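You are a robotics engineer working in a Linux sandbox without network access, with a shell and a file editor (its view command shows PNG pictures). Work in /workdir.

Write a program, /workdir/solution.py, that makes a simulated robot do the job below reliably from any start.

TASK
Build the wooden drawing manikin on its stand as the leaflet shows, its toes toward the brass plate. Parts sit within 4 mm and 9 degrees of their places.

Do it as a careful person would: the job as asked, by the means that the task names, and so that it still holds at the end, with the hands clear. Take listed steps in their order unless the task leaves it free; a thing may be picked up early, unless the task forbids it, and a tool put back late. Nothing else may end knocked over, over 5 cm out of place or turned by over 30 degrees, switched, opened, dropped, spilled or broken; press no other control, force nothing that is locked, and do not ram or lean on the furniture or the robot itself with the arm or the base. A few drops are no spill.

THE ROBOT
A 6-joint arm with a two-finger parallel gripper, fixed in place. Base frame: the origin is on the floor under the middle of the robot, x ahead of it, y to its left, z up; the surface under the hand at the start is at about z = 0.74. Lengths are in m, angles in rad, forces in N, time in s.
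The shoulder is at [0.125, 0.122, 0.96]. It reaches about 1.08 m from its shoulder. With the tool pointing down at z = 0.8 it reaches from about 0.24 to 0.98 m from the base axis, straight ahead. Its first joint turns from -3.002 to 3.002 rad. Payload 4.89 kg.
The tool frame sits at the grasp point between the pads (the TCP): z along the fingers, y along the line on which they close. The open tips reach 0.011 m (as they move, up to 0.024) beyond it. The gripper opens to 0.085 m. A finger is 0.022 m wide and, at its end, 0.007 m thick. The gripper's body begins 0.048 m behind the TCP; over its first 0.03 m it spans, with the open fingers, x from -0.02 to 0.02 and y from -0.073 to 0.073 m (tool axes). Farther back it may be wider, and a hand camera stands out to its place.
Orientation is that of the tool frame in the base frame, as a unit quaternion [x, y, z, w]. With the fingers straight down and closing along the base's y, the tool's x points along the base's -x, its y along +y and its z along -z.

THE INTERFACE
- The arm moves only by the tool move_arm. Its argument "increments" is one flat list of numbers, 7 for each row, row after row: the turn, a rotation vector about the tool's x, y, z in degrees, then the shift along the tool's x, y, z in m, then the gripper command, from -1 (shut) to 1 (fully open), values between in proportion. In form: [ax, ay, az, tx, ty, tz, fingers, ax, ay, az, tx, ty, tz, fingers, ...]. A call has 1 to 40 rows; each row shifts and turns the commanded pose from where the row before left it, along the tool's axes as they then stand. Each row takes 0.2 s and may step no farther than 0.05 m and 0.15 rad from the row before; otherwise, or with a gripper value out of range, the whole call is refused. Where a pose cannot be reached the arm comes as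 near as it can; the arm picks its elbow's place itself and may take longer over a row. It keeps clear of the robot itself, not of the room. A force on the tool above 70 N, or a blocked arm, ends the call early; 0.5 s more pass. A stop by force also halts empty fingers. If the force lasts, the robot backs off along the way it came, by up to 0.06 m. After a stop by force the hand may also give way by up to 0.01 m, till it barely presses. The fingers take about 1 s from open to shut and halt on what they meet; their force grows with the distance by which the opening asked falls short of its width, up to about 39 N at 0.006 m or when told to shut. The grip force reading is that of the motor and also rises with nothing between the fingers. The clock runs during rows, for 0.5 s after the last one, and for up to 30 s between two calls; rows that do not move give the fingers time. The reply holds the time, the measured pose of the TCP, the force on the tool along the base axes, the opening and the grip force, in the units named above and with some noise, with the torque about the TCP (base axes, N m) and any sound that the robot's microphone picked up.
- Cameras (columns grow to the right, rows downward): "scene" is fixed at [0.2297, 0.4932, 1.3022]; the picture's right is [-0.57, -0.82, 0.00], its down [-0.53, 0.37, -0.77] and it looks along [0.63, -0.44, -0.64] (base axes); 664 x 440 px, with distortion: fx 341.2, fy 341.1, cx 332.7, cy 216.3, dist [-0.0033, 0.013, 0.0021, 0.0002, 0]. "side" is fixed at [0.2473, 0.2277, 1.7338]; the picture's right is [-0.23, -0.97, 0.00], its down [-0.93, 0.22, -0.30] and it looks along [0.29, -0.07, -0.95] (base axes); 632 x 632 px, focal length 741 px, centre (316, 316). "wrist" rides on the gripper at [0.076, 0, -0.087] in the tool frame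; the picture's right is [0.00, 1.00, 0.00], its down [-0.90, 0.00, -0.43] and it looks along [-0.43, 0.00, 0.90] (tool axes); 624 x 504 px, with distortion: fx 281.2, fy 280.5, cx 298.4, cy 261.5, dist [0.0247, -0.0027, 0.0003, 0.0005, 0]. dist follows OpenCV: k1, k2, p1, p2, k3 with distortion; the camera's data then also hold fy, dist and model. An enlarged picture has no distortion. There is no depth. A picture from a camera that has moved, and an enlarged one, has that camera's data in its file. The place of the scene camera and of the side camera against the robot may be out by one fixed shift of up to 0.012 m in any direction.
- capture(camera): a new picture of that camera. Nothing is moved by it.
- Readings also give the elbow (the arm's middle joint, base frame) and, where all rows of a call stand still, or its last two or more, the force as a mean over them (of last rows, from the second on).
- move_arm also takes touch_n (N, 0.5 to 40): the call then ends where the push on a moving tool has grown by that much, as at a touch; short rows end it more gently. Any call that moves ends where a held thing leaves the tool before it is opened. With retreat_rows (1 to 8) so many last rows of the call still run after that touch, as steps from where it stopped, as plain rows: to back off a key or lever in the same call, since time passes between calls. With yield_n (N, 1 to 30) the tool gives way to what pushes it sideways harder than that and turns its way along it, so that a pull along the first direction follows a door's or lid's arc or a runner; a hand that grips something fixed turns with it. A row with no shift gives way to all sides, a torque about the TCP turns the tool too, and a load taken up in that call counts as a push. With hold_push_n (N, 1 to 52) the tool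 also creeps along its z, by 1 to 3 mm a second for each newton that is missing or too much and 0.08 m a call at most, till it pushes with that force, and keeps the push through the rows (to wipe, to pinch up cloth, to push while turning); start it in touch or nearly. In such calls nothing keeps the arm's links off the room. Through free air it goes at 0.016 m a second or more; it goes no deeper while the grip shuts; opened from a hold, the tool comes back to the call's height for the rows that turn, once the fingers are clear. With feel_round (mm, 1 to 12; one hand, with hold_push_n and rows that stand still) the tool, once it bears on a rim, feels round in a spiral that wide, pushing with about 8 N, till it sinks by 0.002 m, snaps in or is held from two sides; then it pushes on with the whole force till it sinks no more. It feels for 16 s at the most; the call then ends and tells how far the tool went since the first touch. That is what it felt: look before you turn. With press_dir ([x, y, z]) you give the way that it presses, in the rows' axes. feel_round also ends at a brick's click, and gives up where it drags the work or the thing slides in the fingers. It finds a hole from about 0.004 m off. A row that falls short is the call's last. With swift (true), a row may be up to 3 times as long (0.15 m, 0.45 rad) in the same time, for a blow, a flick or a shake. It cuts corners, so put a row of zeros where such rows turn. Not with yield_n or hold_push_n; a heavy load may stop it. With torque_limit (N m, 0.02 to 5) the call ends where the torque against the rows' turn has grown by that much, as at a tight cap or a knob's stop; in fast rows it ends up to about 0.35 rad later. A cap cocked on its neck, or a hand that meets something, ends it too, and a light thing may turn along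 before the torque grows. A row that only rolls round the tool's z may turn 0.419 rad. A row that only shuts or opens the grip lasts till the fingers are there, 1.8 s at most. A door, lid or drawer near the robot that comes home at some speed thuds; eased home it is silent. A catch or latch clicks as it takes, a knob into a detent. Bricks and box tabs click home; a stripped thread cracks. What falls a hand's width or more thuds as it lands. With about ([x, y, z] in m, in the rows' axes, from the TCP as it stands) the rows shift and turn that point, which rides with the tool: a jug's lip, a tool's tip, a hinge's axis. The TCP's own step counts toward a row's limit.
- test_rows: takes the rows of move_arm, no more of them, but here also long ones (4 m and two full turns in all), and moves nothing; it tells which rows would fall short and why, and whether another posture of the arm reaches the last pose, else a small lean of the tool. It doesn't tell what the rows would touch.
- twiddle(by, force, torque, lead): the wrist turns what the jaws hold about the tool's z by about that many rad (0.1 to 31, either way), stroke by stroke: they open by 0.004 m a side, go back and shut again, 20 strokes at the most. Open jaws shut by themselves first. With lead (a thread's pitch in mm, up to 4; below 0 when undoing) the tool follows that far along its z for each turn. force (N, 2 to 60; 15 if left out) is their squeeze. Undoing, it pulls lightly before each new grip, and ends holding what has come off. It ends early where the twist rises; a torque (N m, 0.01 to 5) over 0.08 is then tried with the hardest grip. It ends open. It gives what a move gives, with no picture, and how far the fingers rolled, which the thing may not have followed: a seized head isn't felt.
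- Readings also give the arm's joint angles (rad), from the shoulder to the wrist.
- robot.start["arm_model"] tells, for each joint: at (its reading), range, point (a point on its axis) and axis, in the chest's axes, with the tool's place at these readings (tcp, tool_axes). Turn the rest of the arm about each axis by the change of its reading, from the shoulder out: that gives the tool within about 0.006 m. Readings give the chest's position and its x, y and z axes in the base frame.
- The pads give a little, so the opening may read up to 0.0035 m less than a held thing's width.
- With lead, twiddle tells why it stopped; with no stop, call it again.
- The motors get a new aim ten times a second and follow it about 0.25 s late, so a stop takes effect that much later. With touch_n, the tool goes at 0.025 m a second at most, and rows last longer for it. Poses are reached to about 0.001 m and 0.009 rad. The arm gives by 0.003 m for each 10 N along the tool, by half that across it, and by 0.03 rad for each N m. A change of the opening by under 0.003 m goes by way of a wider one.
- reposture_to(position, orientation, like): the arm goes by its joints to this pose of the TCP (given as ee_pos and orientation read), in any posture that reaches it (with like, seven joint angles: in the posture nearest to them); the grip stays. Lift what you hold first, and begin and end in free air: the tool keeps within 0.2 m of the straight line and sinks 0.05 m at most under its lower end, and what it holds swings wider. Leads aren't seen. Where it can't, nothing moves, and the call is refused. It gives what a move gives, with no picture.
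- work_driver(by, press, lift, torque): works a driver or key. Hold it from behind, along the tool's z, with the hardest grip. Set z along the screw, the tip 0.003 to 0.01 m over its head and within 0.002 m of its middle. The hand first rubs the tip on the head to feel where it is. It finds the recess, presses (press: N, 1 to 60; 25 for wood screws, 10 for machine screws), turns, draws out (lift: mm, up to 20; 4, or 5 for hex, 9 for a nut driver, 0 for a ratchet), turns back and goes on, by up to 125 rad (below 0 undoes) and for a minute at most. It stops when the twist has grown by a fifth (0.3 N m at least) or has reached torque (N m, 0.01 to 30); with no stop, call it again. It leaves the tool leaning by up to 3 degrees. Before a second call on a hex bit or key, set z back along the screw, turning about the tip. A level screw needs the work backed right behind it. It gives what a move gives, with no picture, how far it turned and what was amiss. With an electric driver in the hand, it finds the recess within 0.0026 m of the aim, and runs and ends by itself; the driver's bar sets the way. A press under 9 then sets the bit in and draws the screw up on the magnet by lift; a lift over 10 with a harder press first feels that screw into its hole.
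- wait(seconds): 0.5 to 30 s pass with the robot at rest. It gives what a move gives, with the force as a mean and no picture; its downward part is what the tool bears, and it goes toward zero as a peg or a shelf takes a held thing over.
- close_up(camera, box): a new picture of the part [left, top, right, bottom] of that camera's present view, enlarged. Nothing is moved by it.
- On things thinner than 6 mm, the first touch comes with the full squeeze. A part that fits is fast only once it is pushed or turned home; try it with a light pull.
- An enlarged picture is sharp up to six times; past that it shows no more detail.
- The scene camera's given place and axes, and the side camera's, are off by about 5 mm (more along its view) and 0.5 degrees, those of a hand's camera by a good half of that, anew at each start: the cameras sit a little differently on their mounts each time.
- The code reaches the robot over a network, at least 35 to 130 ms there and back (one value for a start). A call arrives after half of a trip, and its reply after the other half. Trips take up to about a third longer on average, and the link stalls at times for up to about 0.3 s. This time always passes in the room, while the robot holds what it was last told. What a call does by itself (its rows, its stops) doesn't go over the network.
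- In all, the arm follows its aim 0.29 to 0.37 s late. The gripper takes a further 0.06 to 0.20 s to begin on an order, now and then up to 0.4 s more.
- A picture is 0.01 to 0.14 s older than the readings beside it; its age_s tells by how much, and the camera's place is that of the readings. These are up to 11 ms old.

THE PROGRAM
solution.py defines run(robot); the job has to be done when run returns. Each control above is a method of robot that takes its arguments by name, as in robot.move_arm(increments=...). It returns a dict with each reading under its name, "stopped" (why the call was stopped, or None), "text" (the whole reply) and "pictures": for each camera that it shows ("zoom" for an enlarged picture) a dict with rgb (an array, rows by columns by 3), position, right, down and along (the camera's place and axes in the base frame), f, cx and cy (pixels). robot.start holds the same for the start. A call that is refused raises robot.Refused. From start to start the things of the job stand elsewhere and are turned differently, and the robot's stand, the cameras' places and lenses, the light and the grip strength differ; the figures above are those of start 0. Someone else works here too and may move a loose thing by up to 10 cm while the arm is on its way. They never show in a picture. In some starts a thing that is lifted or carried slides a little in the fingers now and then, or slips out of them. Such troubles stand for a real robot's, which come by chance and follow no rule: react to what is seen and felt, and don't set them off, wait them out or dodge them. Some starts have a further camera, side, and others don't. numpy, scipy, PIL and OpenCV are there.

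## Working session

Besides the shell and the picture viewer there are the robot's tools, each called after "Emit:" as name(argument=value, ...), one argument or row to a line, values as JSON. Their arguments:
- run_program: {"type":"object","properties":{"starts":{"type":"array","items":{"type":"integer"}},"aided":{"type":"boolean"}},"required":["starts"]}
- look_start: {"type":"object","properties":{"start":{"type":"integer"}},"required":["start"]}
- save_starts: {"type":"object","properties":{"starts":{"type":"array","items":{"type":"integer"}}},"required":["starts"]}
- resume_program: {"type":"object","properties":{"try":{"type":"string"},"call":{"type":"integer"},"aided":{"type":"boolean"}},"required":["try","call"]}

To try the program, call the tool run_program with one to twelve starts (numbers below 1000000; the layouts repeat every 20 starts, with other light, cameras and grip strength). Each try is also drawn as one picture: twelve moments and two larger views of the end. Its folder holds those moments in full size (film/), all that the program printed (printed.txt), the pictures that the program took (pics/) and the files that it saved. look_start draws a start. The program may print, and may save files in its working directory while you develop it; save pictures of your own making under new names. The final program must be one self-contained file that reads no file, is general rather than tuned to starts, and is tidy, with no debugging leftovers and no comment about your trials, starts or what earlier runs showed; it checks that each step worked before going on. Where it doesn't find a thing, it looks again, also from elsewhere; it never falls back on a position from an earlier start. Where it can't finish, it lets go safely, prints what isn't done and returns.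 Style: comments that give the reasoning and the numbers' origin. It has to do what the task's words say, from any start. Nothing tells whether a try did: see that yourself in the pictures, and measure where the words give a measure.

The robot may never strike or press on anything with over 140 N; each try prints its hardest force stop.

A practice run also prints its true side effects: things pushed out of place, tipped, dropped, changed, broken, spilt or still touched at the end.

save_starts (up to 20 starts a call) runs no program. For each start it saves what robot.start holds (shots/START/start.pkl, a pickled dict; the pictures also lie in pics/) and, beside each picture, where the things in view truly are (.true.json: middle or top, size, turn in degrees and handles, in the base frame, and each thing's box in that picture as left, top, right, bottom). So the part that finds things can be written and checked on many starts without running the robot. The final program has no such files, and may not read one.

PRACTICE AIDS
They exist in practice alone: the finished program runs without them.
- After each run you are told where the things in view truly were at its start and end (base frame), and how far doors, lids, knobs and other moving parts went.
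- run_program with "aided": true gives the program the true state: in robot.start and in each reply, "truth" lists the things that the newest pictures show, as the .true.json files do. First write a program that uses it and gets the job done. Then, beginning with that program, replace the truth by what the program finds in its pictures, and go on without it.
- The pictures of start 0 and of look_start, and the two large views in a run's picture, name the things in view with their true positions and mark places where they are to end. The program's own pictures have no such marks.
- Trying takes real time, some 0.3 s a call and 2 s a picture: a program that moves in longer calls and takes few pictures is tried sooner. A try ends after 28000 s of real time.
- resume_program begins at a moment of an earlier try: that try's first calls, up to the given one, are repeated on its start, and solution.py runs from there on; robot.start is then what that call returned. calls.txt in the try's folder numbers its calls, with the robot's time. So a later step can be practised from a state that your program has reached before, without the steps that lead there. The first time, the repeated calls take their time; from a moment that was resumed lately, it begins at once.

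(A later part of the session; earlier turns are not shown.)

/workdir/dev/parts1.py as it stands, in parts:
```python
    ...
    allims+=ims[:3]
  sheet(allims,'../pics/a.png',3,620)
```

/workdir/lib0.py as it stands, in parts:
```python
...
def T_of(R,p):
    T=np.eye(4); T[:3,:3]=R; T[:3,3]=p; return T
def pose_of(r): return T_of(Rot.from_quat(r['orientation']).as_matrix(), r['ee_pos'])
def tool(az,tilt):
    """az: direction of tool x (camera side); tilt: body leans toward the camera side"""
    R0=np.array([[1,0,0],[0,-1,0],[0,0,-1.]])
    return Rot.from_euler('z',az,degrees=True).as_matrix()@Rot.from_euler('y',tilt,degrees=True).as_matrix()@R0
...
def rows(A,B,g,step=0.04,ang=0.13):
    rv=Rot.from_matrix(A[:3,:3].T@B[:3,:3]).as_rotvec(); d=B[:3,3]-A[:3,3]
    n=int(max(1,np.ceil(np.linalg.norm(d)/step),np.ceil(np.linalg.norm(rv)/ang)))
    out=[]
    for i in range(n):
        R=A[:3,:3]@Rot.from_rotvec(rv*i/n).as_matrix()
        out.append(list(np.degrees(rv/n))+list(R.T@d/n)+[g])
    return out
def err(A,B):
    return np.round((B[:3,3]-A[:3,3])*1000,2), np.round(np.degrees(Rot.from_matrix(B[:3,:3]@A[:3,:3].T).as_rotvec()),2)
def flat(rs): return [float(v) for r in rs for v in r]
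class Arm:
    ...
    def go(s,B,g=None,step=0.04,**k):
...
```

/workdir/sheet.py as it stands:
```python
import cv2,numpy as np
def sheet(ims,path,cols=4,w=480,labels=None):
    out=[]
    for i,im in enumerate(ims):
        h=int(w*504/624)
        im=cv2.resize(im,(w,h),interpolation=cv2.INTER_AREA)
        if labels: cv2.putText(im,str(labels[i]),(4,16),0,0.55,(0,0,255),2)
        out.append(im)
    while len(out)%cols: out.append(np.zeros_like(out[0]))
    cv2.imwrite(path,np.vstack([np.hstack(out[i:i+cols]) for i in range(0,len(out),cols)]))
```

View /workdir/pics/a.png

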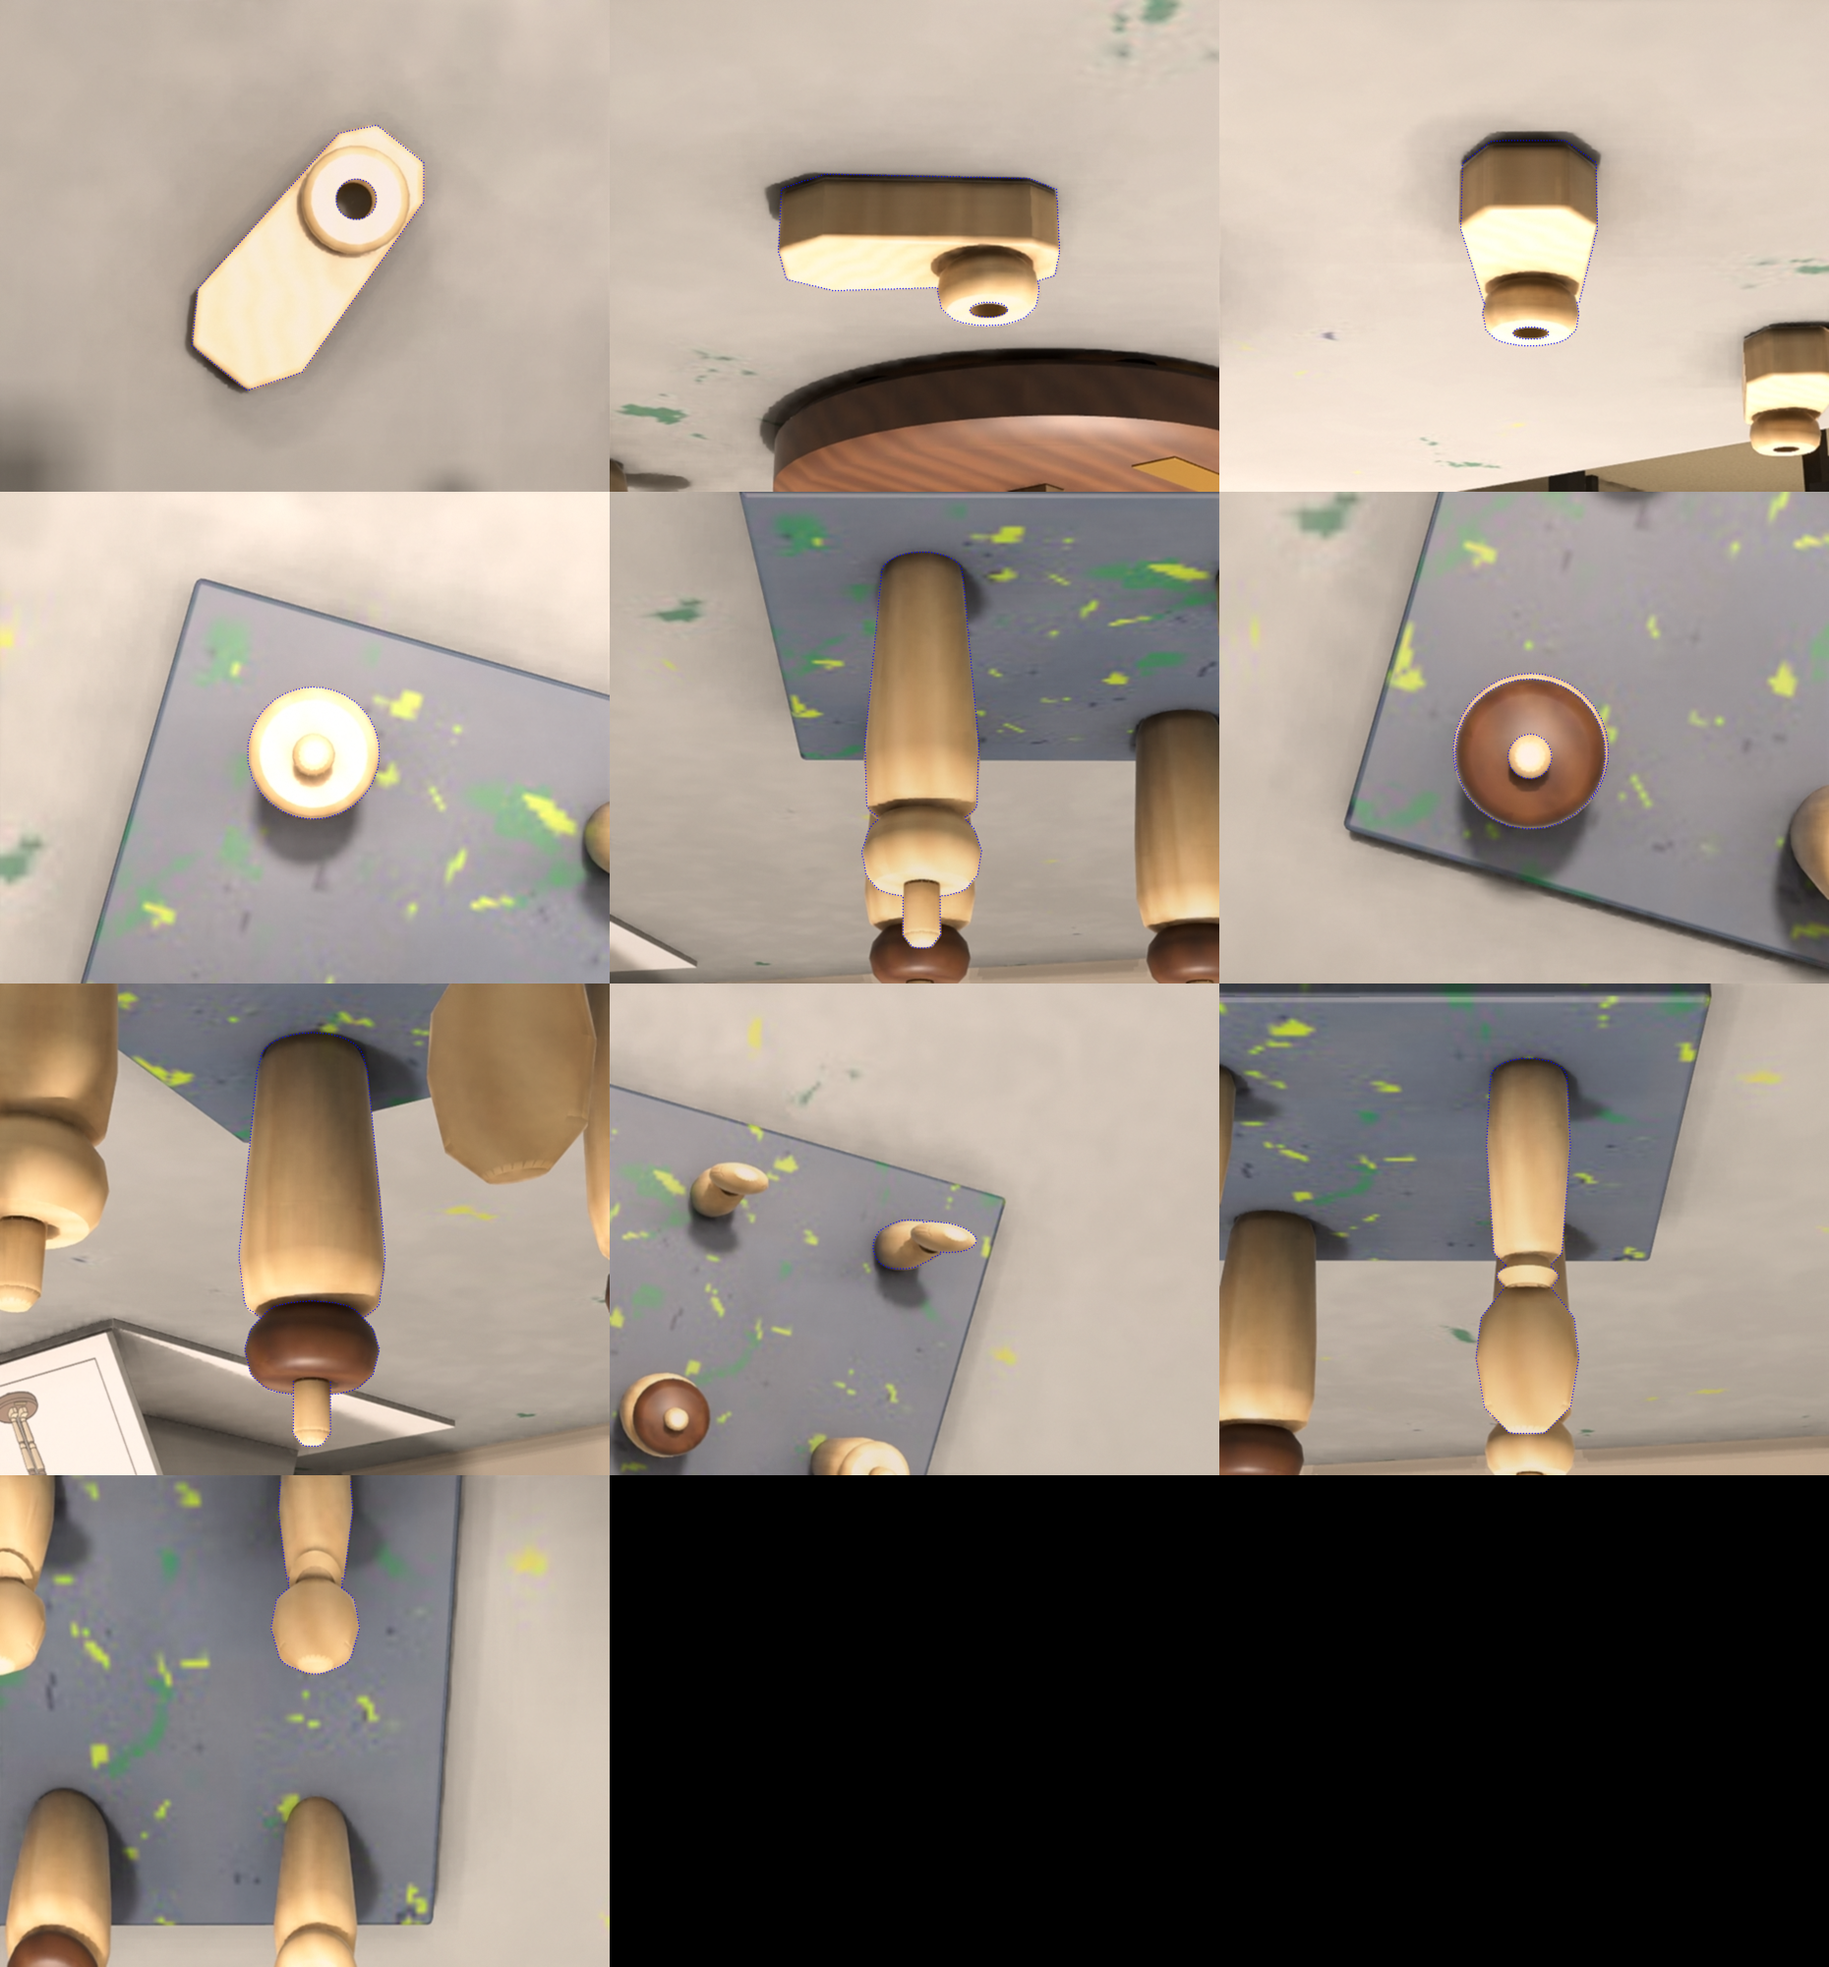

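```bash
cd /workdir/dev; sed -i "s/sheet(allims,'..\/pics\/a.png',3,620)/sheet(allims,'..\/pics\/a.png',4,440)/" parts1.py; time python3 parts1.py head ball pelvis chest arm
```

```text
== head [0.19, 0.19, 0.15]
a [(0.0, 7.17), (4.52, 10.26), (12.36, 12.8), (21.85, 14.29), (30.04, 13.45), (35.97, 10.54), (39.2, 5.98), (40.0, 2.5)]
{'X0': 551.27, 'Y0': -1.79, 'Z0': 740.07, 'A0': -0.82, 'u0': -0.24, 'v0': 0.4, 'u1': 0.24, 'v1': 0.15, 'u2': 0.38, 'v2': -0.17}
== ball [0.21, 0.22, 0.18]
a [(0.0, 9.63), (3.73, 12.08), (9.05, 13.22), (14.03, 12.17), (18.0, 9.51)]
{'hx': 2.17, 'hy': 5.24, 'X0': 624.75, 'Y0': -60.9, 'Z0': 739.91, 'A0': 112.13, 'u0': -0.32, 'v0': 0.1, 'u1': 0.1, 'v1': 0.25, 'u2': 0.2, 'v2': -0.17}
== pelvis [0.12, 0.21, 0.27]
a [(0.0, 28.09, 14.7), (2.79, 28.73, 16.06), (11.24, 28.95, 16.1), (23.97, 25.24, 14.03), (28.0, 19.74, 10.94)]
{'hx': 2.24, 'hy': 5.27, 'pw': 2.58, 'X0': 522.66, 'Y0': -205.9, 'Z0': 739.98, 'A0': -27.5, 'u0': 0.13, 'v0': 0.26, 'u1': 0.24, 'v1': -0.06, 'u2': -0.2, 'v2': 0.18}
== chest [0.11, 0.26, 0.4]
a [(0.0, 18.88, 12.12), (13.92, 24.23, 14.18), (33.07, 28.72, 16.65), (39.19, 28.81, 16.95), (46.18, 25.29, 14.97)]
b [(23.3, 4.3), (26.02, 8.4), (29.73, 10.36), (34.07, 10.96)]
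{'pw': 2.59, 'nr': 6.7, 'nz': 57.15, 'sx': 42.07, 'kx': 4.0, 'ky': 2.77, 'kz0': 42.58, 'kz': 44.09, 'cr': 4.5, 'cz': 29.16, 'X0': 616.14, 'Y0': 98.52, 'Z0': 740.01, 'A0': -75.57, 'u0': 0.04, 'v0': -0.06, 'u1': -0.04, 'v1': -0.01, 'u2': -0.04, 'v2': -0.03}
== arm [0.16, 0.2, 0.31, 0.16, 0.25, 0.35]
a [(0.0, 10.53), (2.73, 10.96), (8.21, 10.4), (11.95, 8.41), (13.74, 6.35), (15.66, 1.64)]
b [(8.0, 5.81), (15.99, 7.5), (35.93, 7.5), (47.0, 5.64)]
c [(0.0, 5.12), (3.09, 7.53), (8.43, 8.33), (14.57, 6.61)]
{'bz': 7.62, 'L': 51.96, 'X0': 488.74, 'Y0': -44.34, 'Z0': 740.0, 'A0': -86.29, 'u0': -0.12, 'v0': 0.04, 'u1': 0.15, 'v1': 0.09, 'u2': 0.12, 'v2': -0.07, 'X1': 357.4, 'Y1': -65.49, 'Z1': 739.94, 'A1': -107.01, 'u3': -0.06, 'v3': 0.07, 'u4': -0.09, 'v4': 0.15, 'u5': 0.04, 'v5': -0.13}
real	0m13.152s
user	0m15.450s
sys	0m0.555s
```

View /workdir/pics/a.png

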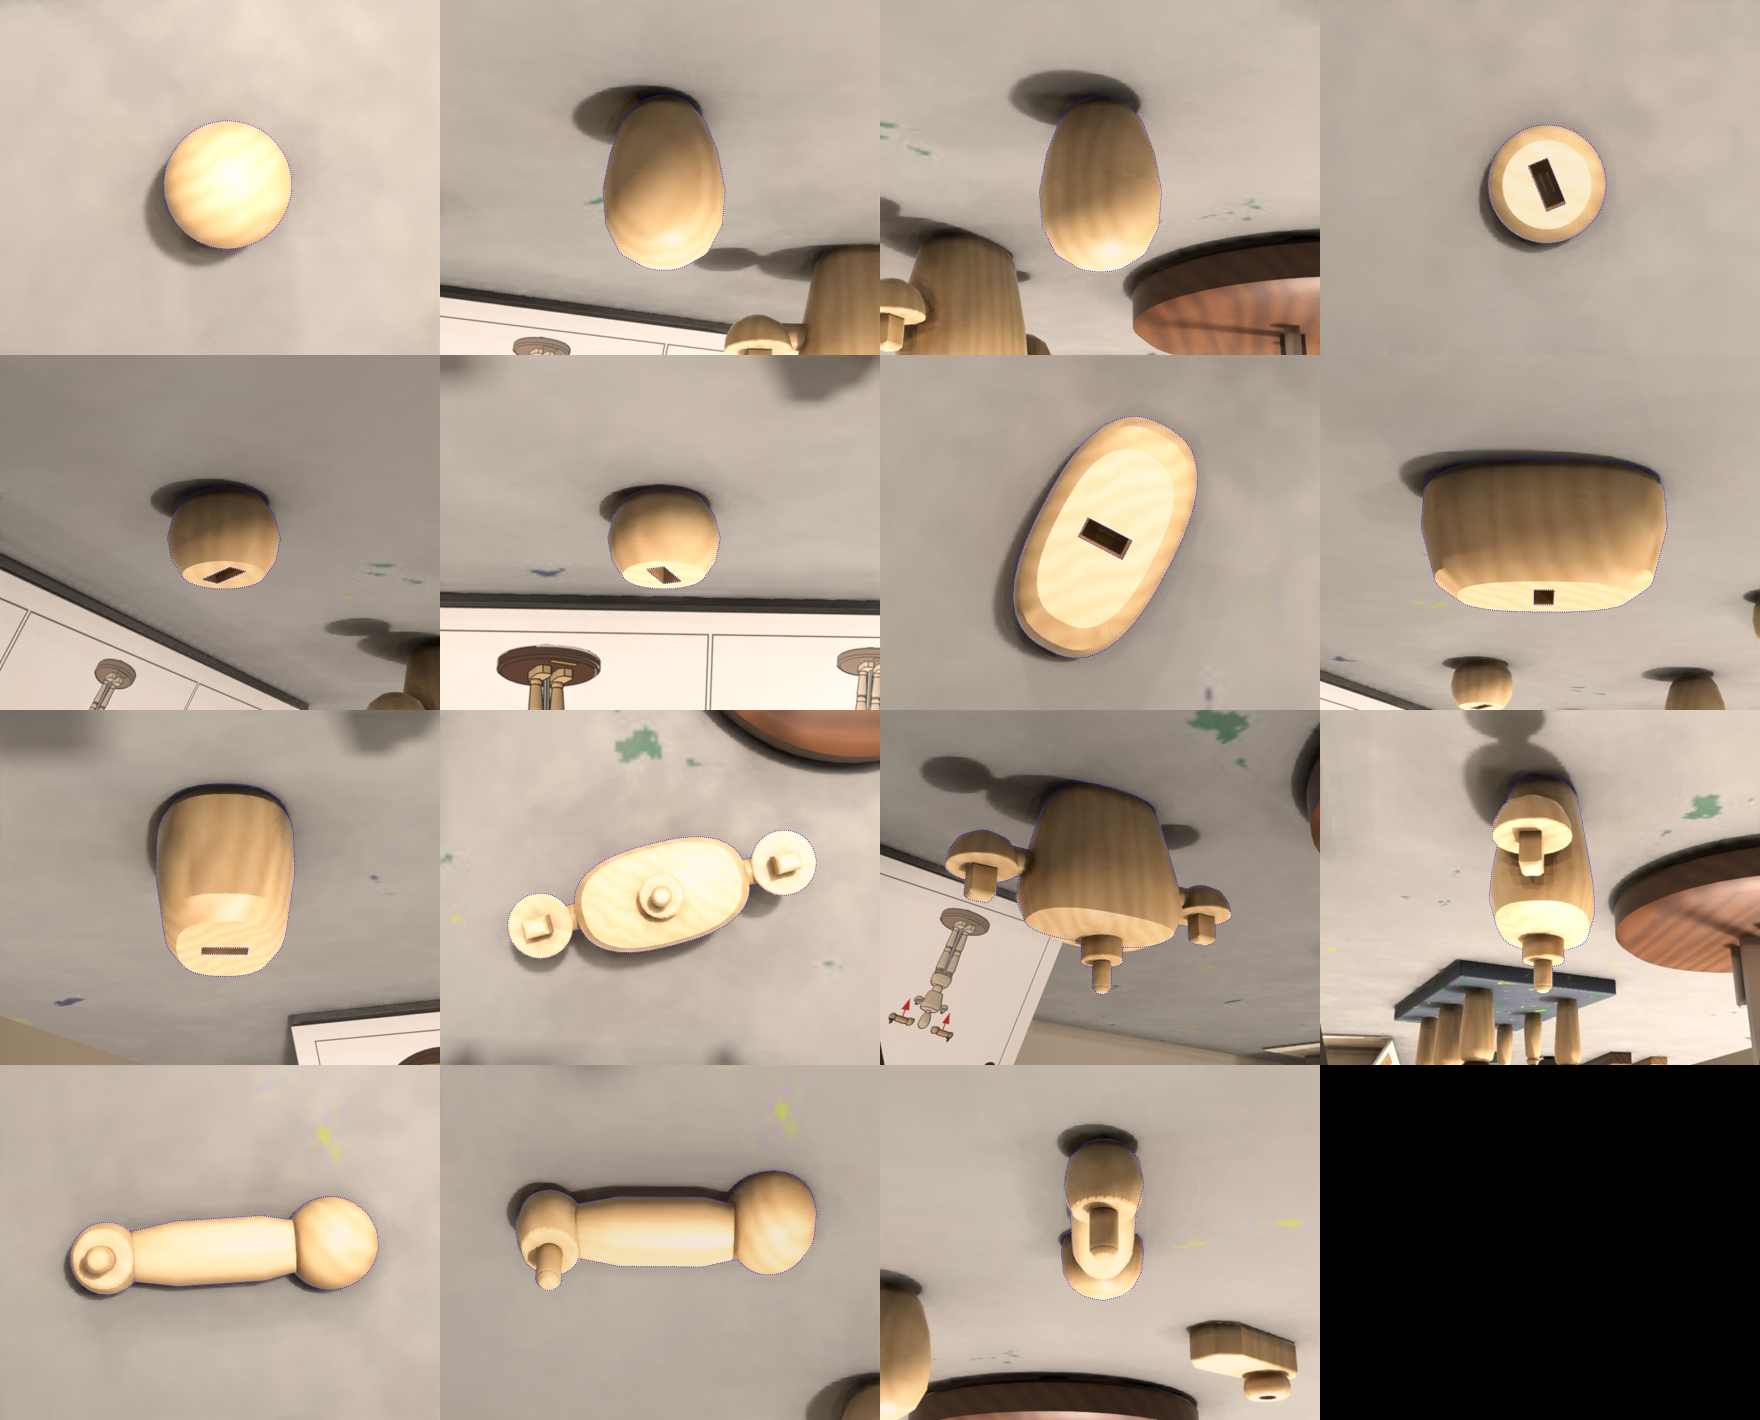

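```bash
cd /workdir; cat lib0.py > solution.py; cat >> solution.py <<'E'
def run(robot):
    a=Arm(robot); log=[]
    sc=robot.start['pictures']['scene']
    def szoom(p,rad):
        q=np.c_[sc['right'],sc['down'],sc['along']].T@(np.array(p)-sc['position']); u=sc['f']*q[0]/q[2]+sc['cx']; v=sc['f']*q[1]/q[2]+sc['cy']; h=sc['f']*rad/q[2]
        r=robot.close_up(camera='scene',box=[int(max(0,u-1.5*h)),int(max(0,v-h)),int(min(664,u+1.5*h)),int(min(440,v+h))]); log.append((r['pictures']['zoom'],pose_of(a.last),a.last['finger_gap'],a.last['joint angles']))
    P=np.array([0.62,0.2,1.1])
    a.go(T_of(tool(180,0),[0.46,-0.06,1.1])); a.go(T_of(tool(180,0),P))
    a.go(T_of(tool(233,0),P),g=1); szoom(P+[0,0,0.06],0.11); szoom(P+[0,0,0.1],0.2)
    a.go(T_of(tool(143,0),P),g=1); szoom(P+[0,0,0.06],0.11)
    a.go(a.C,g=0.1); szoom(P+[0,0,0.06],0.11)
    a.go(a.C,g=-0.5); szoom(P+[0,0,0.06],0.11)
    for g in [1,0.1,-0.25,-0.55,-0.8]:
        a.go(a.C,g=g); r=robot.close_up(camera='wrist',box=[140,200,460,460]); log.append((r['pictures']['zoom'],pose_of(a.last),a.last['finger_gap'],None))
    pickle.dump(log,open('log.pkl','wb'))
    # relative corrections
    def rel(B,**k):
        A=pose_of(a.last); a.last=robot.move_arm(increments=flat(rows(A,B,a.g)),**k); return err(B,pose_of(a.last))
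    rng=np.random.default_rng(0)
    for i in range(4):
        B=T_of(tool(180+rng.uniform(-60,60),rng.uniform(0,30)),np.array([0.45,-0.15,1.0])+rng.uniform(-.08,.08,3))
        print('--')
        for k in range(4): print(rel(B))
        for k in range(4):
            B[:3,3]+=rng.uniform(-.0005,.0005,3); print(' small',rel(B))
        B[2,3]-=0.06; print(' down',rel(B))
    B=T_of(tool(180,0),[0.42,-0.22,0.80]); rel(B); rel(B)
    for sp,tn in [(0.001,2),(0.002,2),(0.004,2),(0.0005,1)]:
        B[2,3]=0.772; rel(B); rel(B)
        r=robot.move_arm(increments=flat([[0,0,0,0,0,sp,a.g]]*int(0.02/sp)),touch_n=tn); a.last=r; print(r['text'], r['stopped'])
        r=robot.wait(seconds=0.5); a.last=r; print(r['ee_pos'],r['mean force'])
        r=robot.move_arm(increments=flat([[0,0,0,0,0,-0.01,a.g]])); a.last=r; print(r['ee_pos'],r['force'])
    B[2,3]=1.1; rel(B)
    B[:3,3]=[1.0,-0.4,1.1]; print(rel(B)); print(a.last['text'],a.last['stopped'],list(a.last))
    r=robot.move_arm(increments=flat([[0,0,0,0.02,0,0,a.g]])); print(r['ee_pos'])
    B[:3,3]=[0.6,-0.2,1.1]; a.last=r; print(rel(B))
    B[:3,3]=[0.15,-0.05,1.1]; print(rel(B)); print(a.last['text'],a.last['stopped'],list(a.last))
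E
```

```text
(no output)
```

Emit:
run_program(
  starts=[0],
)

```text
start 0: the program ran to its end; ended at 104 s after 84 calls; force stops 0; side effects: none; picture: runs/005_start0/film.png
truly, at the start (base frame, m): manikin stand middle [0.497, 0.17, 0.856], turned -88.0 degrees; manikin foot middle [0.431, 0.043, 0.75], turned 51.0 degrees; manikin foot middle [0.324, 0.052, 0.75], turned 56.0 degrees; manikin shin middle [0.551, 0.36, 0.786], turned -106.0 degrees; manikin shin middle [0.651, 0.457, 0.786], turned -106.0 degrees; manikin thigh middle [0.635, 0.399, 0.787], turned -106.0 degrees; manikin thigh middle [0.618, 0.341, 0.787], turned -106.0 degrees; manikin pelvis middle [0.523, -0.206, 0.754], turned -27.0 degrees; manikin waist ball middle [0.625, -0.061, 0.749], turned 112.0 degrees; manikin chest middle [0.616, 0.099, 0.773], turned -75.0 degrees; manikin head middle [0.551, -0.002, 0.76], turned 165.0 degrees; manikin upper arm middle [0.49, -0.069, 0.752], turned -86.0 degrees; manikin forearm middle [0.584, 0.476, 0.784], turned -106.0 degrees; manikin upper arm middle [0.35, -0.089, 0.752], turned -107.0 degrees; manikin forearm middle [0.568, 0.418, 0.784], turned -106.0 degrees; leaflet middle [0.789, -0.051, 0.873], turned -93.0 degrees
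truly, at the end (base frame, m): manikin stand middle [0.497, 0.17, 0.856], turned -88.0 degrees; manikin foot middle [0.431, 0.043, 0.75], turned 51.0 degrees; manikin foot middle [0.324, 0.052, 0.75], turned 56.0 degrees; manikin shin middle [0.551, 0.36, 0.786], turned -106.0 degrees; manikin shin middle [0.651, 0.457, 0.786], turned -106.0 degrees; manikin thigh middle [0.635, 0.399, 0.787], turned -106.0 degrees; manikin thigh middle [0.618, 0.341, 0.787], turned -106.0 degrees; manikin pelvis middle [0.523, -0.206, 0.754], turned -27.0 degrees; manikin waist ball middle [0.625, -0.061, 0.749], turned 112.0 degrees; manikin chest middle [0.616, 0.099, 0.773], turned -75.0 degrees; manikin head middle [0.551, -0.002, 0.76], turned 165.0 degrees; manikin upper arm middle [0.49, -0.069, 0.752], turned -86.0 degrees; manikin forearm middle [0.584, 0.476, 0.784], turned -106.0 degrees; manikin upper arm middle [0.35, -0.089, 0.752], turned -107.0 degrees; manikin forearm middle [0.568, 0.418, 0.784], turned -106.0 degrees
.1012, 1.3632]
joints allow a turn about the tool's z of: [3.84, -2.094]
chest position: [0.0, -0.0001, 0.9601]
chest axes: [[1.0, 0.0, 0.0], [0.0, 1.0, 0.0], [0.0, 0.0, 1.0]]
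stopped in row 18: the force on the tool changed by as much as was asked; the commanded pose now lies on the row's line, as far along as the tool got stopped in row 18: the force on the tool changed by as much as was asked; the commanded pose now lies on the row's line, as far along as the tool got
[0.4196, -0.2196, 0.7642] [-0.03, -0.05, 0.06]
[0.4196, -0.2198, 0.7739] [-0.4, -0.2, 0.8]
(array([-1.802e+02,  5.680e+01,  1.000e-01]), array([ 0.11, -0.23, -0.23]))
time_s: 97.2
ee_pos: [0.8198, -0.3432, 1.1001]
orientation: [0.002, 1.0, 0.001, 0.002]
force: [-0.2, -0.5, 0.4]
ft_torque: [-0.02, 0.0, -0.01]
finger_gap: 0.0077
finger_force: 0.0
joint angles: [-0.586, 1.07, 0.0, 0.03, 1.103, 1.567, -0.585]
elbow: [0.3744, -0.2016, 1.1666]
out of reach, approached as far as the arm can: row 12 (row 12: joint 3 at its end (1 is at the shoulder); short by 0.037 m and 0.0 rad)
joints allow a turn about the tool's z of: [3.491, -2.443]
chest position: [0.0, -0.0001, 0.9601]
chest axes: [[1.0, 0.0, 0.0001], [0.0, 1.0, 0.0], [-0.0001, 0.0, 1.0]] None ['stopped', 'text', 'time_s', 'ee_pos', 'orientation', 'force', 'ft_torque', 'finger_gap', 'finger_force', 'joint angles', 'elbow', 'out of reach, approached as far as the arm can', "joints allow a turn about the tool's z of", 'chest position', 'chest axes', 'pictures']
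[0.7999, -0.3431, 1.1012]
(array([-2.2, -0.9, -2.6]), array([-0.23, -0.11,  0.46]))
(array([30.2, -9.5,  0. ]), array([-0.11,  0.23, -0.11]))
time_s: 104.0
ee_pos: [0.1802, -0.0595, 1.1]
orientation: [0.001, 1.0, -0.001, -0.002]
force: [0.4, -0.1, 0.0]
ft_torque: [-0.01, 0.0, -0.02]
finger_gap: 0.0077
finger_force: 0.0
joint angles: [-1.909, -1.216, 0.0, 2.147, 0.932, 1.574, -1.909]
elbow: [0.2, 0.3728, 1.108]
out of reach, approached as far as the arm can: row 12 (row 12: the arm can't take that pose from this posture; short by 0.03 m and 0.0 rad)
joints allow a turn about the tool's z of: [5.236, -1.222]
chest position: [0.0, -0.0001, 0.9601]
chest axes: [[1.0, 0.0, 0.0001], [0.0, 1.0, 0.0], [-0.0001, 0.0, 1.0]] None ['stopped', 'text', 'time_s', 'ee_pos', 'orientation', 'force', 'ft_torque', 'finger_gap', 'finger_force', 'joint angles', 'elbow', 'out of reach, approached as far as the arm can', "joints allow a turn about the tool's z of", 'chest position', 'chest axes', 'pictures']
```

```bash
cd /workdir; d=$(ls -d runs/* | tail -1); grep -v -e chest -e elbow -e 'finger_' -e orientation $d/printed.txt | sed 's/array//g' | head -120; python3 - <<E
import pickle,numpy as np,cv2
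from lib0 import *
L=pickle.load(open('$d/log.pkl','rb'))
def rect(i,U,V,ru,rv,s):
    p,Tt=L[i][:2];T=T_of(np.c_[p['right'],p['down'],p['along']],p['position']);K=np.array([[p['f'],0,p['cx']-.5],[0,p['f'],p['cy']-.5],[0,0,1]])
    U=Tt[:3,:3]@U;V=Tt[:3,:3]@V;O=Tt[:3,3]
    M=np.c_[U/s/1000,-V/s/1000,np.array(O)+U*ru[0]/1000+V*rv[1]/1000-T[:3,3]]
    im=cv2.warpPerspective(p['rgb'][...,::-1],K@T[:3,:3].T@M,((ru[1]-ru[0])*s,(rv[1]-rv[0])*s),flags=cv2.WARP_INVERSE_MAP|cv2.INTER_CUBIC)
    im=(255*(im/255)**.55).astype(np.uint8); o=im.copy()
    for u in range(ru[0],ru[1]):
        if u%20==0: cv2.line(o,((u-ru[0])*s,0),((u-ru[0])*s,9999),(255,0,0),1); cv2.putText(im,str(u),((u-ru[0])*s+2,12),0,.45,(0,0,255),1)
    for v in range(rv[0],rv[1]):
        if v%20==0: cv2.line(o,(0,(rv[1]-v)*s),(9999,(rv[1]-v)*s),(255,0,0),1); cv2.putText(im,str(v),(2,(rv[1]-v)*s-2),0,.45,(0,0,255),1)
    return cv2.addWeighted(im,.7,o,.3,0)
cv2.imwrite('pics/a.png',np.hstack([rect(0,[1,0,0],[0,0,-1],(-60,125),(-40,180),3),rect(2,[0,1,0],[0,0,-1],(-85,85),(-40,180),3),rect(3,[0,1,0],[0,0,-1],(-75,75),(-40,180),3),rect(4,[0,1,0],[0,0,-1],(-70,70),(-40,180),3)]))
print([l[2] for l in L])
E
```

```text
--
(([-1.06,  0.16, -2.02]), ([ 0.24, -0.1 , -0.05]))
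(([0.14, 0.06, 0.08]), ([ 0.1 ,  0.12, -0.18]))
(([0.24, 0.06, 0.08]), ([ 0.1 ,  0.12, -0.18]))
(([ 0.14, -0.04,  0.08]), ([-0.23, -0.28,  0.37]))
 small (([-0.97,  0.45, -0.05]), ([ 0.1 ,  0.12, -0.18]))
 small (([ 0.29,  0.31, -0.57]), ([ 0.1 ,  0.12, -0.18]))
 small (([ 0.69, -0.04, -0.1 ]), ([0.07, 0.11, 0.29]))
 small (([-0.94, -0.12,  0.73]), ([-0.18, -0.28, -0.31]))
 down (([0.16, 0.48, 0.13]), ([0.07, 0.11, 0.29]))
--
(([ 1.17, -0.73, -0.09]), ([-0.29,  0.14,  0.06]))
(([-0.13, -0.03,  0.11]), ([-0.04, -0.19, -0.04]))
(([-0.13, -0.13,  0.11]), ([-0.04, -0.19, -0.04]))
(([-0.53,  0.07,  0.31]), ([ 0.29,  0.16, -0.01]))
 small (([-0.3 , -0.18, -0.  ]), ([-0.16,  0.14, -0.04]))
 small (([ 0.22,  0.12, -0.38]), ([-0.16,  0.14, -0.16]))
 small (([-0.07, -0.13,  0.23]), ([ 0.31, -0.18, -0.01]))
 small (([ 0.04,  0.34, -0.09]), ([-0.05,  0.26, -0.03]))
 down (([-0.56,  0.54,  0.31]), ([ 0.08, -0.42,  0.09]))
--
(([-0.63,  0.28, -0.75]), ([-0.07,  0.24,  0.52]))
(([ 1.07,  0.28, -0.75]), ([ 0.01,  0.25, -0.4 ]))
(([ 0.37, -0.62,  0.15]), ([-0.25, -0.23,  0.04]))
(([-0.33, -0.32,  0.05]), ([ 0.33, -0.1 , -0.03]))
 small (([-0.19, -0.19,  0.33]), ([-0.14,  0.12,  0.05]))
 small (([0.21, 1.07, 0.64]), ([-0.14,  0.12,  0.05]))
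 small (([ 0.12, -0.25, -0.48]), ([ 0.22, -0.21, -0.03]))
 small (([ 0.44, -0.39,  0.23]), ([-0.25,  0.12,  0.04]))
 down (([-0.66,  0.31, -0.67]), ([ 0.22, -0.21, -0.03]))
--
(([-0.27, -0.58,  1.06]), ([-0.29, -0.05, -0.25]))
(([ 0.53,  0.02, -0.34]), ([0.31, 0.18, 0.13]))
(([ 0.53,  0.12, -0.34]), ([0.27, 0.05, 0.11]))
(([-0.97, -0.18,  0.26]), ([-0.38,  0.  ,  0.21]))
 small (([ 0.38,  0.02, -0.28]), ([-0.09, -0.37, -0.43]))
 small (([0.23, 0.52, 0.13]), ([0.24, 0.06, 0.22]))
 small (([ 0.14, -0.06,  0.53]), ([-0.08,  0.27, -0.21]))
 small (([-0.04,  0.24,  0.09]), ([-0.08,  0.27, -0.21]))
 down (([ 0.86,  0.24, -0.41]), ([ 0.05, -0.23,  0.21]))
time_s: 70.7
ee_pos: [0.4205, -0.2206, 0.7641]
force: [-0.3, 0.2, -1.2]
ft_torque: [0.0, 0.02, 0.01]
joint angles: [-0.874, 0.328, 0.0, 2.384, 2.714, 1.567, -0.874]
joints allow a turn about the tool's z of: [3.84, -2.094]
stopped in row 10: the force on the tool changed by as much as was asked; the commanded pose now lies on the row's line, as far along as the tool got stopped in row 10: the force on the tool changed by as much as was asked; the commanded pose now lies on the row's line, as far along as the tool got
[0.4205, -0.2206, 0.7641] [-0.23, 0.2, 0.26]
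[0.4203, -0.2206, 0.7746] [0.1, -0.1, 0.3]
time_s: 76.3
ee_pos: [0.4202, -0.2197, 0.7641]
force: [0.3, -1.1, 0.1]
ft_torque: [0.01, 0.02, -0.03]
joint angles: [-0.869, 0.328, 0.0, 2.381, 2.705, 1.576, -0.864]
joints allow a turn about the tool's z of: [3.84, -2.094]
stopped in row 6: the force on the tool changed by as much as was asked; the commanded pose now lies on the row's line, as far along as the tool got stopped in row 6: the force on the tool changed by as much as was asked; the commanded pose now lies on the row's line, as far along as the tool got
[0.4202, -0.2197, 0.7641] [0.09, 0.01, 0.16]
[0.4199, -0.2197, 0.7737] [-0.4, 1.1, -0.5]
time_s: 81.6
ee_pos: [0.4207, -0.2205, 0.7643]
force: [0.2, 0.0, 1.0]
ft_torque: [-0.01, -0.01, -0.03]
joint angles: [-0.871, 0.328, 0.0, 2.384, 2.716, 1.573, -0.867]
joints allow a turn about the tool's z of: [3.84, -2.094]
stopped in row 4: the force on the tool changed by as much as was asked; the commanded pose now lies on the row's line, as far along as the tool got stopped in row 4: the force on the tool changed by as much as was asked; the commanded pose now lies on the row's line, as far along as the tool got
[0.4206, -0.2205, 0.7643] [-0.07, 0.02, 0.37]
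[0.4207, -0.2204, 0.7743] [-0.1, 0.3, 0.5]
time_s: 89.5
ee_pos: [0.4196, -0.2196, 0.7642]
force: [-0.5, 0.7, 0.2]
ft_torque: [0.03, 0.04, 0.04]
joint angles: [-0.871, 0.326, 0.0, 2.381, 2.704, 1.574, -0.876]
joints allow a turn about the tool's z of: [3.84, -2.094]
stopped in row 18: the force on the tool changed by as much as was asked; the commanded pose now lies on the row's line, as far along as the tool got stopped in row 18: the force on the tool changed by as much as was asked; the commanded pose now lies on the row's line, as far along as the tool got
[0.4196, -0.2196, 0.7642] [-0.03, -0.05, 0.06]
[0.4196, -0.2198, 0.7739] [-0.4, -0.2, 0.8]
(([-1.802e+02,  5.680e+01,  1.000e-01]), ([ 0.11, -0.23, -0.23]))
time_s: 97.2
ee_pos: [0.8198, -0.3432, 1.1001]
force: [-0.2, -0.5, 0.4]
ft_torque: [-0.02, 0.0, -0.01]
joint angles: [-0.586, 1.07, 0.0, 0.03, 1.103, 1.567, -0.585]
out of reach, approached as far as the arm can: row 12 (row 12: joint 3 at its end (1 is at the shoulder); short by 0.037 m and 0.0 rad)
joints allow a turn about the tool's z of: [3.491, -2.443]
[0.7999, -0.3431, 1.1012]
(([-2.2, -0.9, -2.6]), ([-0.23, -0.11,  0.46]))
(([30.2, -9.5,  0. ]), ([-0.11,  0.23, -0.11]))
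time_s: 104.0
ee_pos: [0.1802, -0.0595, 1.1]
force: [0.4, -0.1, 0.0]
ft_torque: [-0.01, 0.0, -0.02]
joint angles: [-1.909, -1.216, 0.0, 2.147, 0.932, 1.574, -1.909]
out of reach, approached as far as the arm can: row 12 (row 12: the arm can't take that pose from this posture; short by 0.03 m and 0.0 rad)
joints allow a turn about the tool's z of: [5.236, -1.222]
[0.0854, 0.0854, 0.0854, 0.0471, 0.0212, 0.0853, 0.0472, 0.0319, 0.0194, 0.0077]
```

View /workdir/pics/a.png

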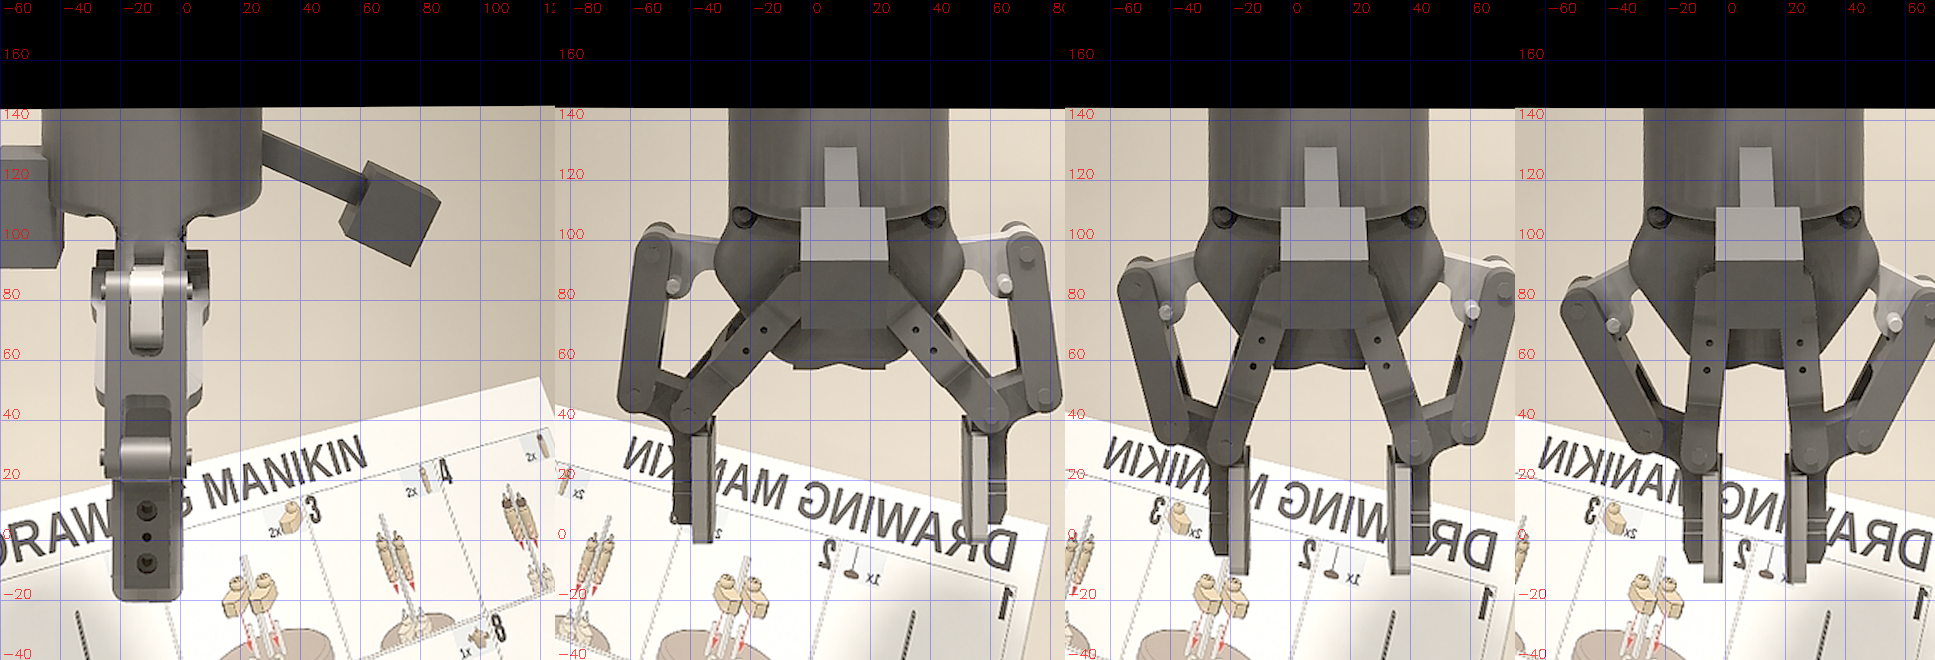

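```bash
cd /workdir; python3 - <<E
import pickle,numpy as np,cv2
L=pickle.load(open('runs/005_start0/log.pkl','rb'))
ims=[(255*(L[i][0]['rgb'][...,::-1]/255)**.6).astype(np.uint8) for i in (1,)]
w=[cv2.resize((255*(L[i][0]['rgb'][...,::-1]/255)**.6).astype(np.uint8),(545,ims[0].shape[0])) for i in (6,8)]
cv2.imwrite('pics/a.png',np.hstack(ims+w))
E
cat lib0.py > solution.py; cat >> solution.py <<'E'
def run(robot):
    a=Arm(robot)
    B=T_of(tool(180,0),[0.45,-0.2,1.0]); a.go(B)
    def test(name,row,n):
        print(name); C=a.C.copy(); out=[]
        for sgn in [1]*n+[-1]*n+[1]*3:
            r=robot.move_arm(increments=flat([[sgn*v for v in row]+[1]]))
            C=C@T_of(Rot.from_rotvec(np.radians(row[:3])*sgn).as_matrix(),np.array(row[3:])*sgn)
            e=err(C,pose_of(r)); print(sgn,np.round((np.array(r['ee_pos'])-B[:3,3])*1000,1),e[0],e[1],r['joint angles'])
        a.C=C
    test('roll',[0,0,0.1,0,0,0],12)
    test('x',[0,0,0,0.0003,0,0],14)
    test('z',[0,0,0,0,0,0.002],10)
E
```

```text
(no output)
```

Emit:
run_program(
  starts=[0],
)

```text
start 0: the program ran to its end; ended at 76 s after 82 calls; force stops 0; side effects: none; picture: runs/006_start0/film.png
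truly, at the start (base frame, m): manikin stand middle [0.497, 0.17, 0.856], turned -88.0 degrees; manikin foot middle [0.431, 0.043, 0.75], turned 51.0 degrees; manikin foot middle [0.324, 0.052, 0.75], turned 56.0 degrees; manikin shin middle [0.551, 0.36, 0.786], turned -106.0 degrees; manikin shin middle [0.651, 0.457, 0.786], turned -106.0 degrees; manikin thigh middle [0.635, 0.399, 0.787], turned -106.0 degrees; manikin thigh middle [0.618, 0.341, 0.787], turned -106.0 degrees; manikin pelvis middle [0.523, -0.206, 0.754], turned -27.0 degrees; manikin waist ball middle [0.625, -0.061, 0.749], turned 112.0 degrees; manikin chest middle [0.616, 0.099, 0.773], turned -75.0 degrees; manikin head middle [0.551, -0.002, 0.76], turned 165.0 degrees; manikin upper arm middle [0.49, -0.069, 0.752], turned -86.0 degrees; manikin forearm middle [0.584, 0.476, 0.784], turned -106.0 degrees; manikin upper arm middle [0.35, -0.089, 0.752], turned -107.0 degrees; manikin forearm middle [0.568, 0.418, 0.784], turned -106.0 degrees; leaflet middle [0.789, -0.051, 0.873], turned -93.0 degrees
truly, at the end (base frame, m): manikin stand middle [0.497, 0.17, 0.856], turned -88.0 degrees; manikin foot middle [0.431, 0.043, 0.75], turned 51.0 degrees; manikin foot middle [0.324, 0.052, 0.75], turned 56.0 degrees; manikin shin middle [0.551, 0.36, 0.786], turned -106.0 degrees; manikin shin middle [0.651, 0.457, 0.786], turned -106.0 degrees; manikin thigh middle [0.635, 0.399, 0.787], turned -106.0 degrees; manikin thigh middle [0.618, 0.341, 0.787], turned -106.0 degrees; manikin pelvis middle [0.523, -0.206, 0.754], turned -27.0 degrees; manikin waist ball middle [0.625, -0.061, 0.749], turned 112.0 degrees; manikin chest middle [0.616, 0.099, 0.773], turned -75.0 degrees; manikin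 head middle [0.551, -0.002, 0.76], turned 165.0 degrees; manikin upper arm middle [0.49, -0.069, 0.752], turned -86.0 degrees; manikin forearm middle [0.584, 0.476, 0.784], turned -106.0 degrees; manikin upper arm middle [0.35, -0.089, 0.752], turned -107.0 degrees; manikin forearm middle [0.568, 0.418, 0.784], turned -106.0 degrees; leaflet middle [0.789, -0.051, 0.873], turned -93.0 degrees
 1.571, -0.778]
z
1 [-0.8  0.1 -2.4] [ 0.1  0.1 -0.4] [-0.11  0.    0.07] [-0.785, -0.115, 0.0, 2.058, 1.944, 1.571, -0.778]
1 [-0.8  0.2 -4.3] [ 0.1  0.2 -0.3] [-0.11  0.    0.07] [-0.785, -0.113, 0.0, 2.063, 1.95, 1.571, -0.78]
1 [-0.9  0.1 -6.2] [-0.   0.1 -0.2] [-0.11  0.    0.07] [-0.785, -0.112, 0.0, 2.066, 1.957, 1.571, -0.78]
1 [-1.3 -0.9 -8.2] [-0.4 -0.9 -0.2] [-0.11 -0.11  0.07] [-0.787, -0.11, 0.0, 2.07, 1.962, 1.571, -0.782]
1 [ -1.2  -0.7 -10.3] [-0.3 -0.7 -0.3] [-0.11  0.    0.07] [-0.787, -0.108, 0.0, 2.073, 1.967, 1.571, -0.782]
1 [ -1.4  -0.6 -12.2] [-0.5 -0.6 -0.2] [-0.11  0.    0.07] [-0.787, -0.106, 0.0, 2.077, 1.972, 1.571, -0.782]
1 [ -0.9   0.3 -14.4] [-0.   0.3 -0.4] [-0.11  0.    0.07] [-0.785, -0.103, 0.0, 2.08, 1.979, 1.571, -0.778]
1 [ -0.7   0.2 -16.5] [ 0.2  0.2 -0.5] [-0.11  0.    0.07] [-0.785, -0.101, 0.0, 2.086, 1.984, 1.571, -0.78]
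1 [ -0.9   0.4 -18.5] [-0.   0.4 -0.5] [-0.11  0.    0.07] [-0.785, -0.099, 0.0, 2.089, 1.991, 1.571, -0.78]
1 [ -0.8   0.1 -19.4] [0.1 0.1 0.6] [-0.11  0.    0.07] [-0.785, -0.098, 0.0, 2.091, 1.995, 1.571, -0.78]
-1 [ -0.9   0.5 -18.3] [-0.   0.5 -0.3] [-0.11  0.    0.07] [-0.785, -0.099, 0.0, 2.089, 1.991, 1.571, -0.778]
-1 [ -1.    0.3 -16.3] [-0.1  0.3 -0.3] [-0.11  0.    0.07] [-0.785, -0.101, 0.0, 2.086, 1.984, 1.571, -0.778]
-1 [ -0.8   0.4 -14.3] [ 0.1  0.4 -0.3] [-0.11  0.    0.07] [-0.785, -0.103, 0.0, 2.082, 1.979, 1.571, -0.778]
-1 [ -0.7   0.5 -12. ] [0.2 0.5 0. ] [-0.11  0.    0.07] [-0.785, -0.106, 0.0, 2.077, 1.974, 1.571, -0.778]
-1 [ -0.8   0.3 -10.3] [ 0.1  0.3 -0.3] [-0.11 -0.11  0.07] [-0.785, -0.108, 0.0, 2.073, 1.967, 1.571, -0.778]
-1 [-0.9  0.2 -8.4] [-0.   0.2 -0.4] [-0.11  0.    0.07] [-0.785, -0.11, 0.0, 2.07, 1.962, 1.571, -0.778]
-1 [-0.9  0.1 -6. ] [-0.   0.1  0. ] [-0.11  0.    0.07] [-0.785, -0.112, 0.0, 2.066, 1.955, 1.571, -0.778]
-1 [-1.5 -0.7 -3.9] [-0.6 -0.7  0.1] [-0.11  0.    0.07] [-0.787, -0.115, 0.0, 2.063, 1.95, 1.571, -0.782]
-1 [-0.8  0.1 -2.1] [ 0.1  0.1 -0.1] [-0.11  0.    0.07] [-0.785, -0.117, 0.0, 2.058, 1.944, 1.571, -0.778]
-1 [-0.7  0.4  0.1] [0.2 0.4 0.1] [-0.11 -0.11  0.07] [-0.785, -0.119, 0.0, 2.054, 1.937, 1.571, -0.778]
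1 [-1.6 -0.4 -2. ] [-0.7 -0.4  0. ] [-0.11  0.    0.07] [-0.787, -0.117, 0.0, 2.058, 1.943, 1.571, -0.782]
1 [-1.5 -0.4 -3.9] [-0.6 -0.4  0.1] [-0.11  0.    0.07] [-0.787, -0.115, 0.0, 2.063, 1.95, 1.571, -0.782]
1 [-1.3 -0.6 -6.1] [-0.4 -0.6 -0.1] [-0.11  0.    0.07] [-0.787, -0.113, 0.0, 2.066, 1.955, 1.571, -0.782]
```

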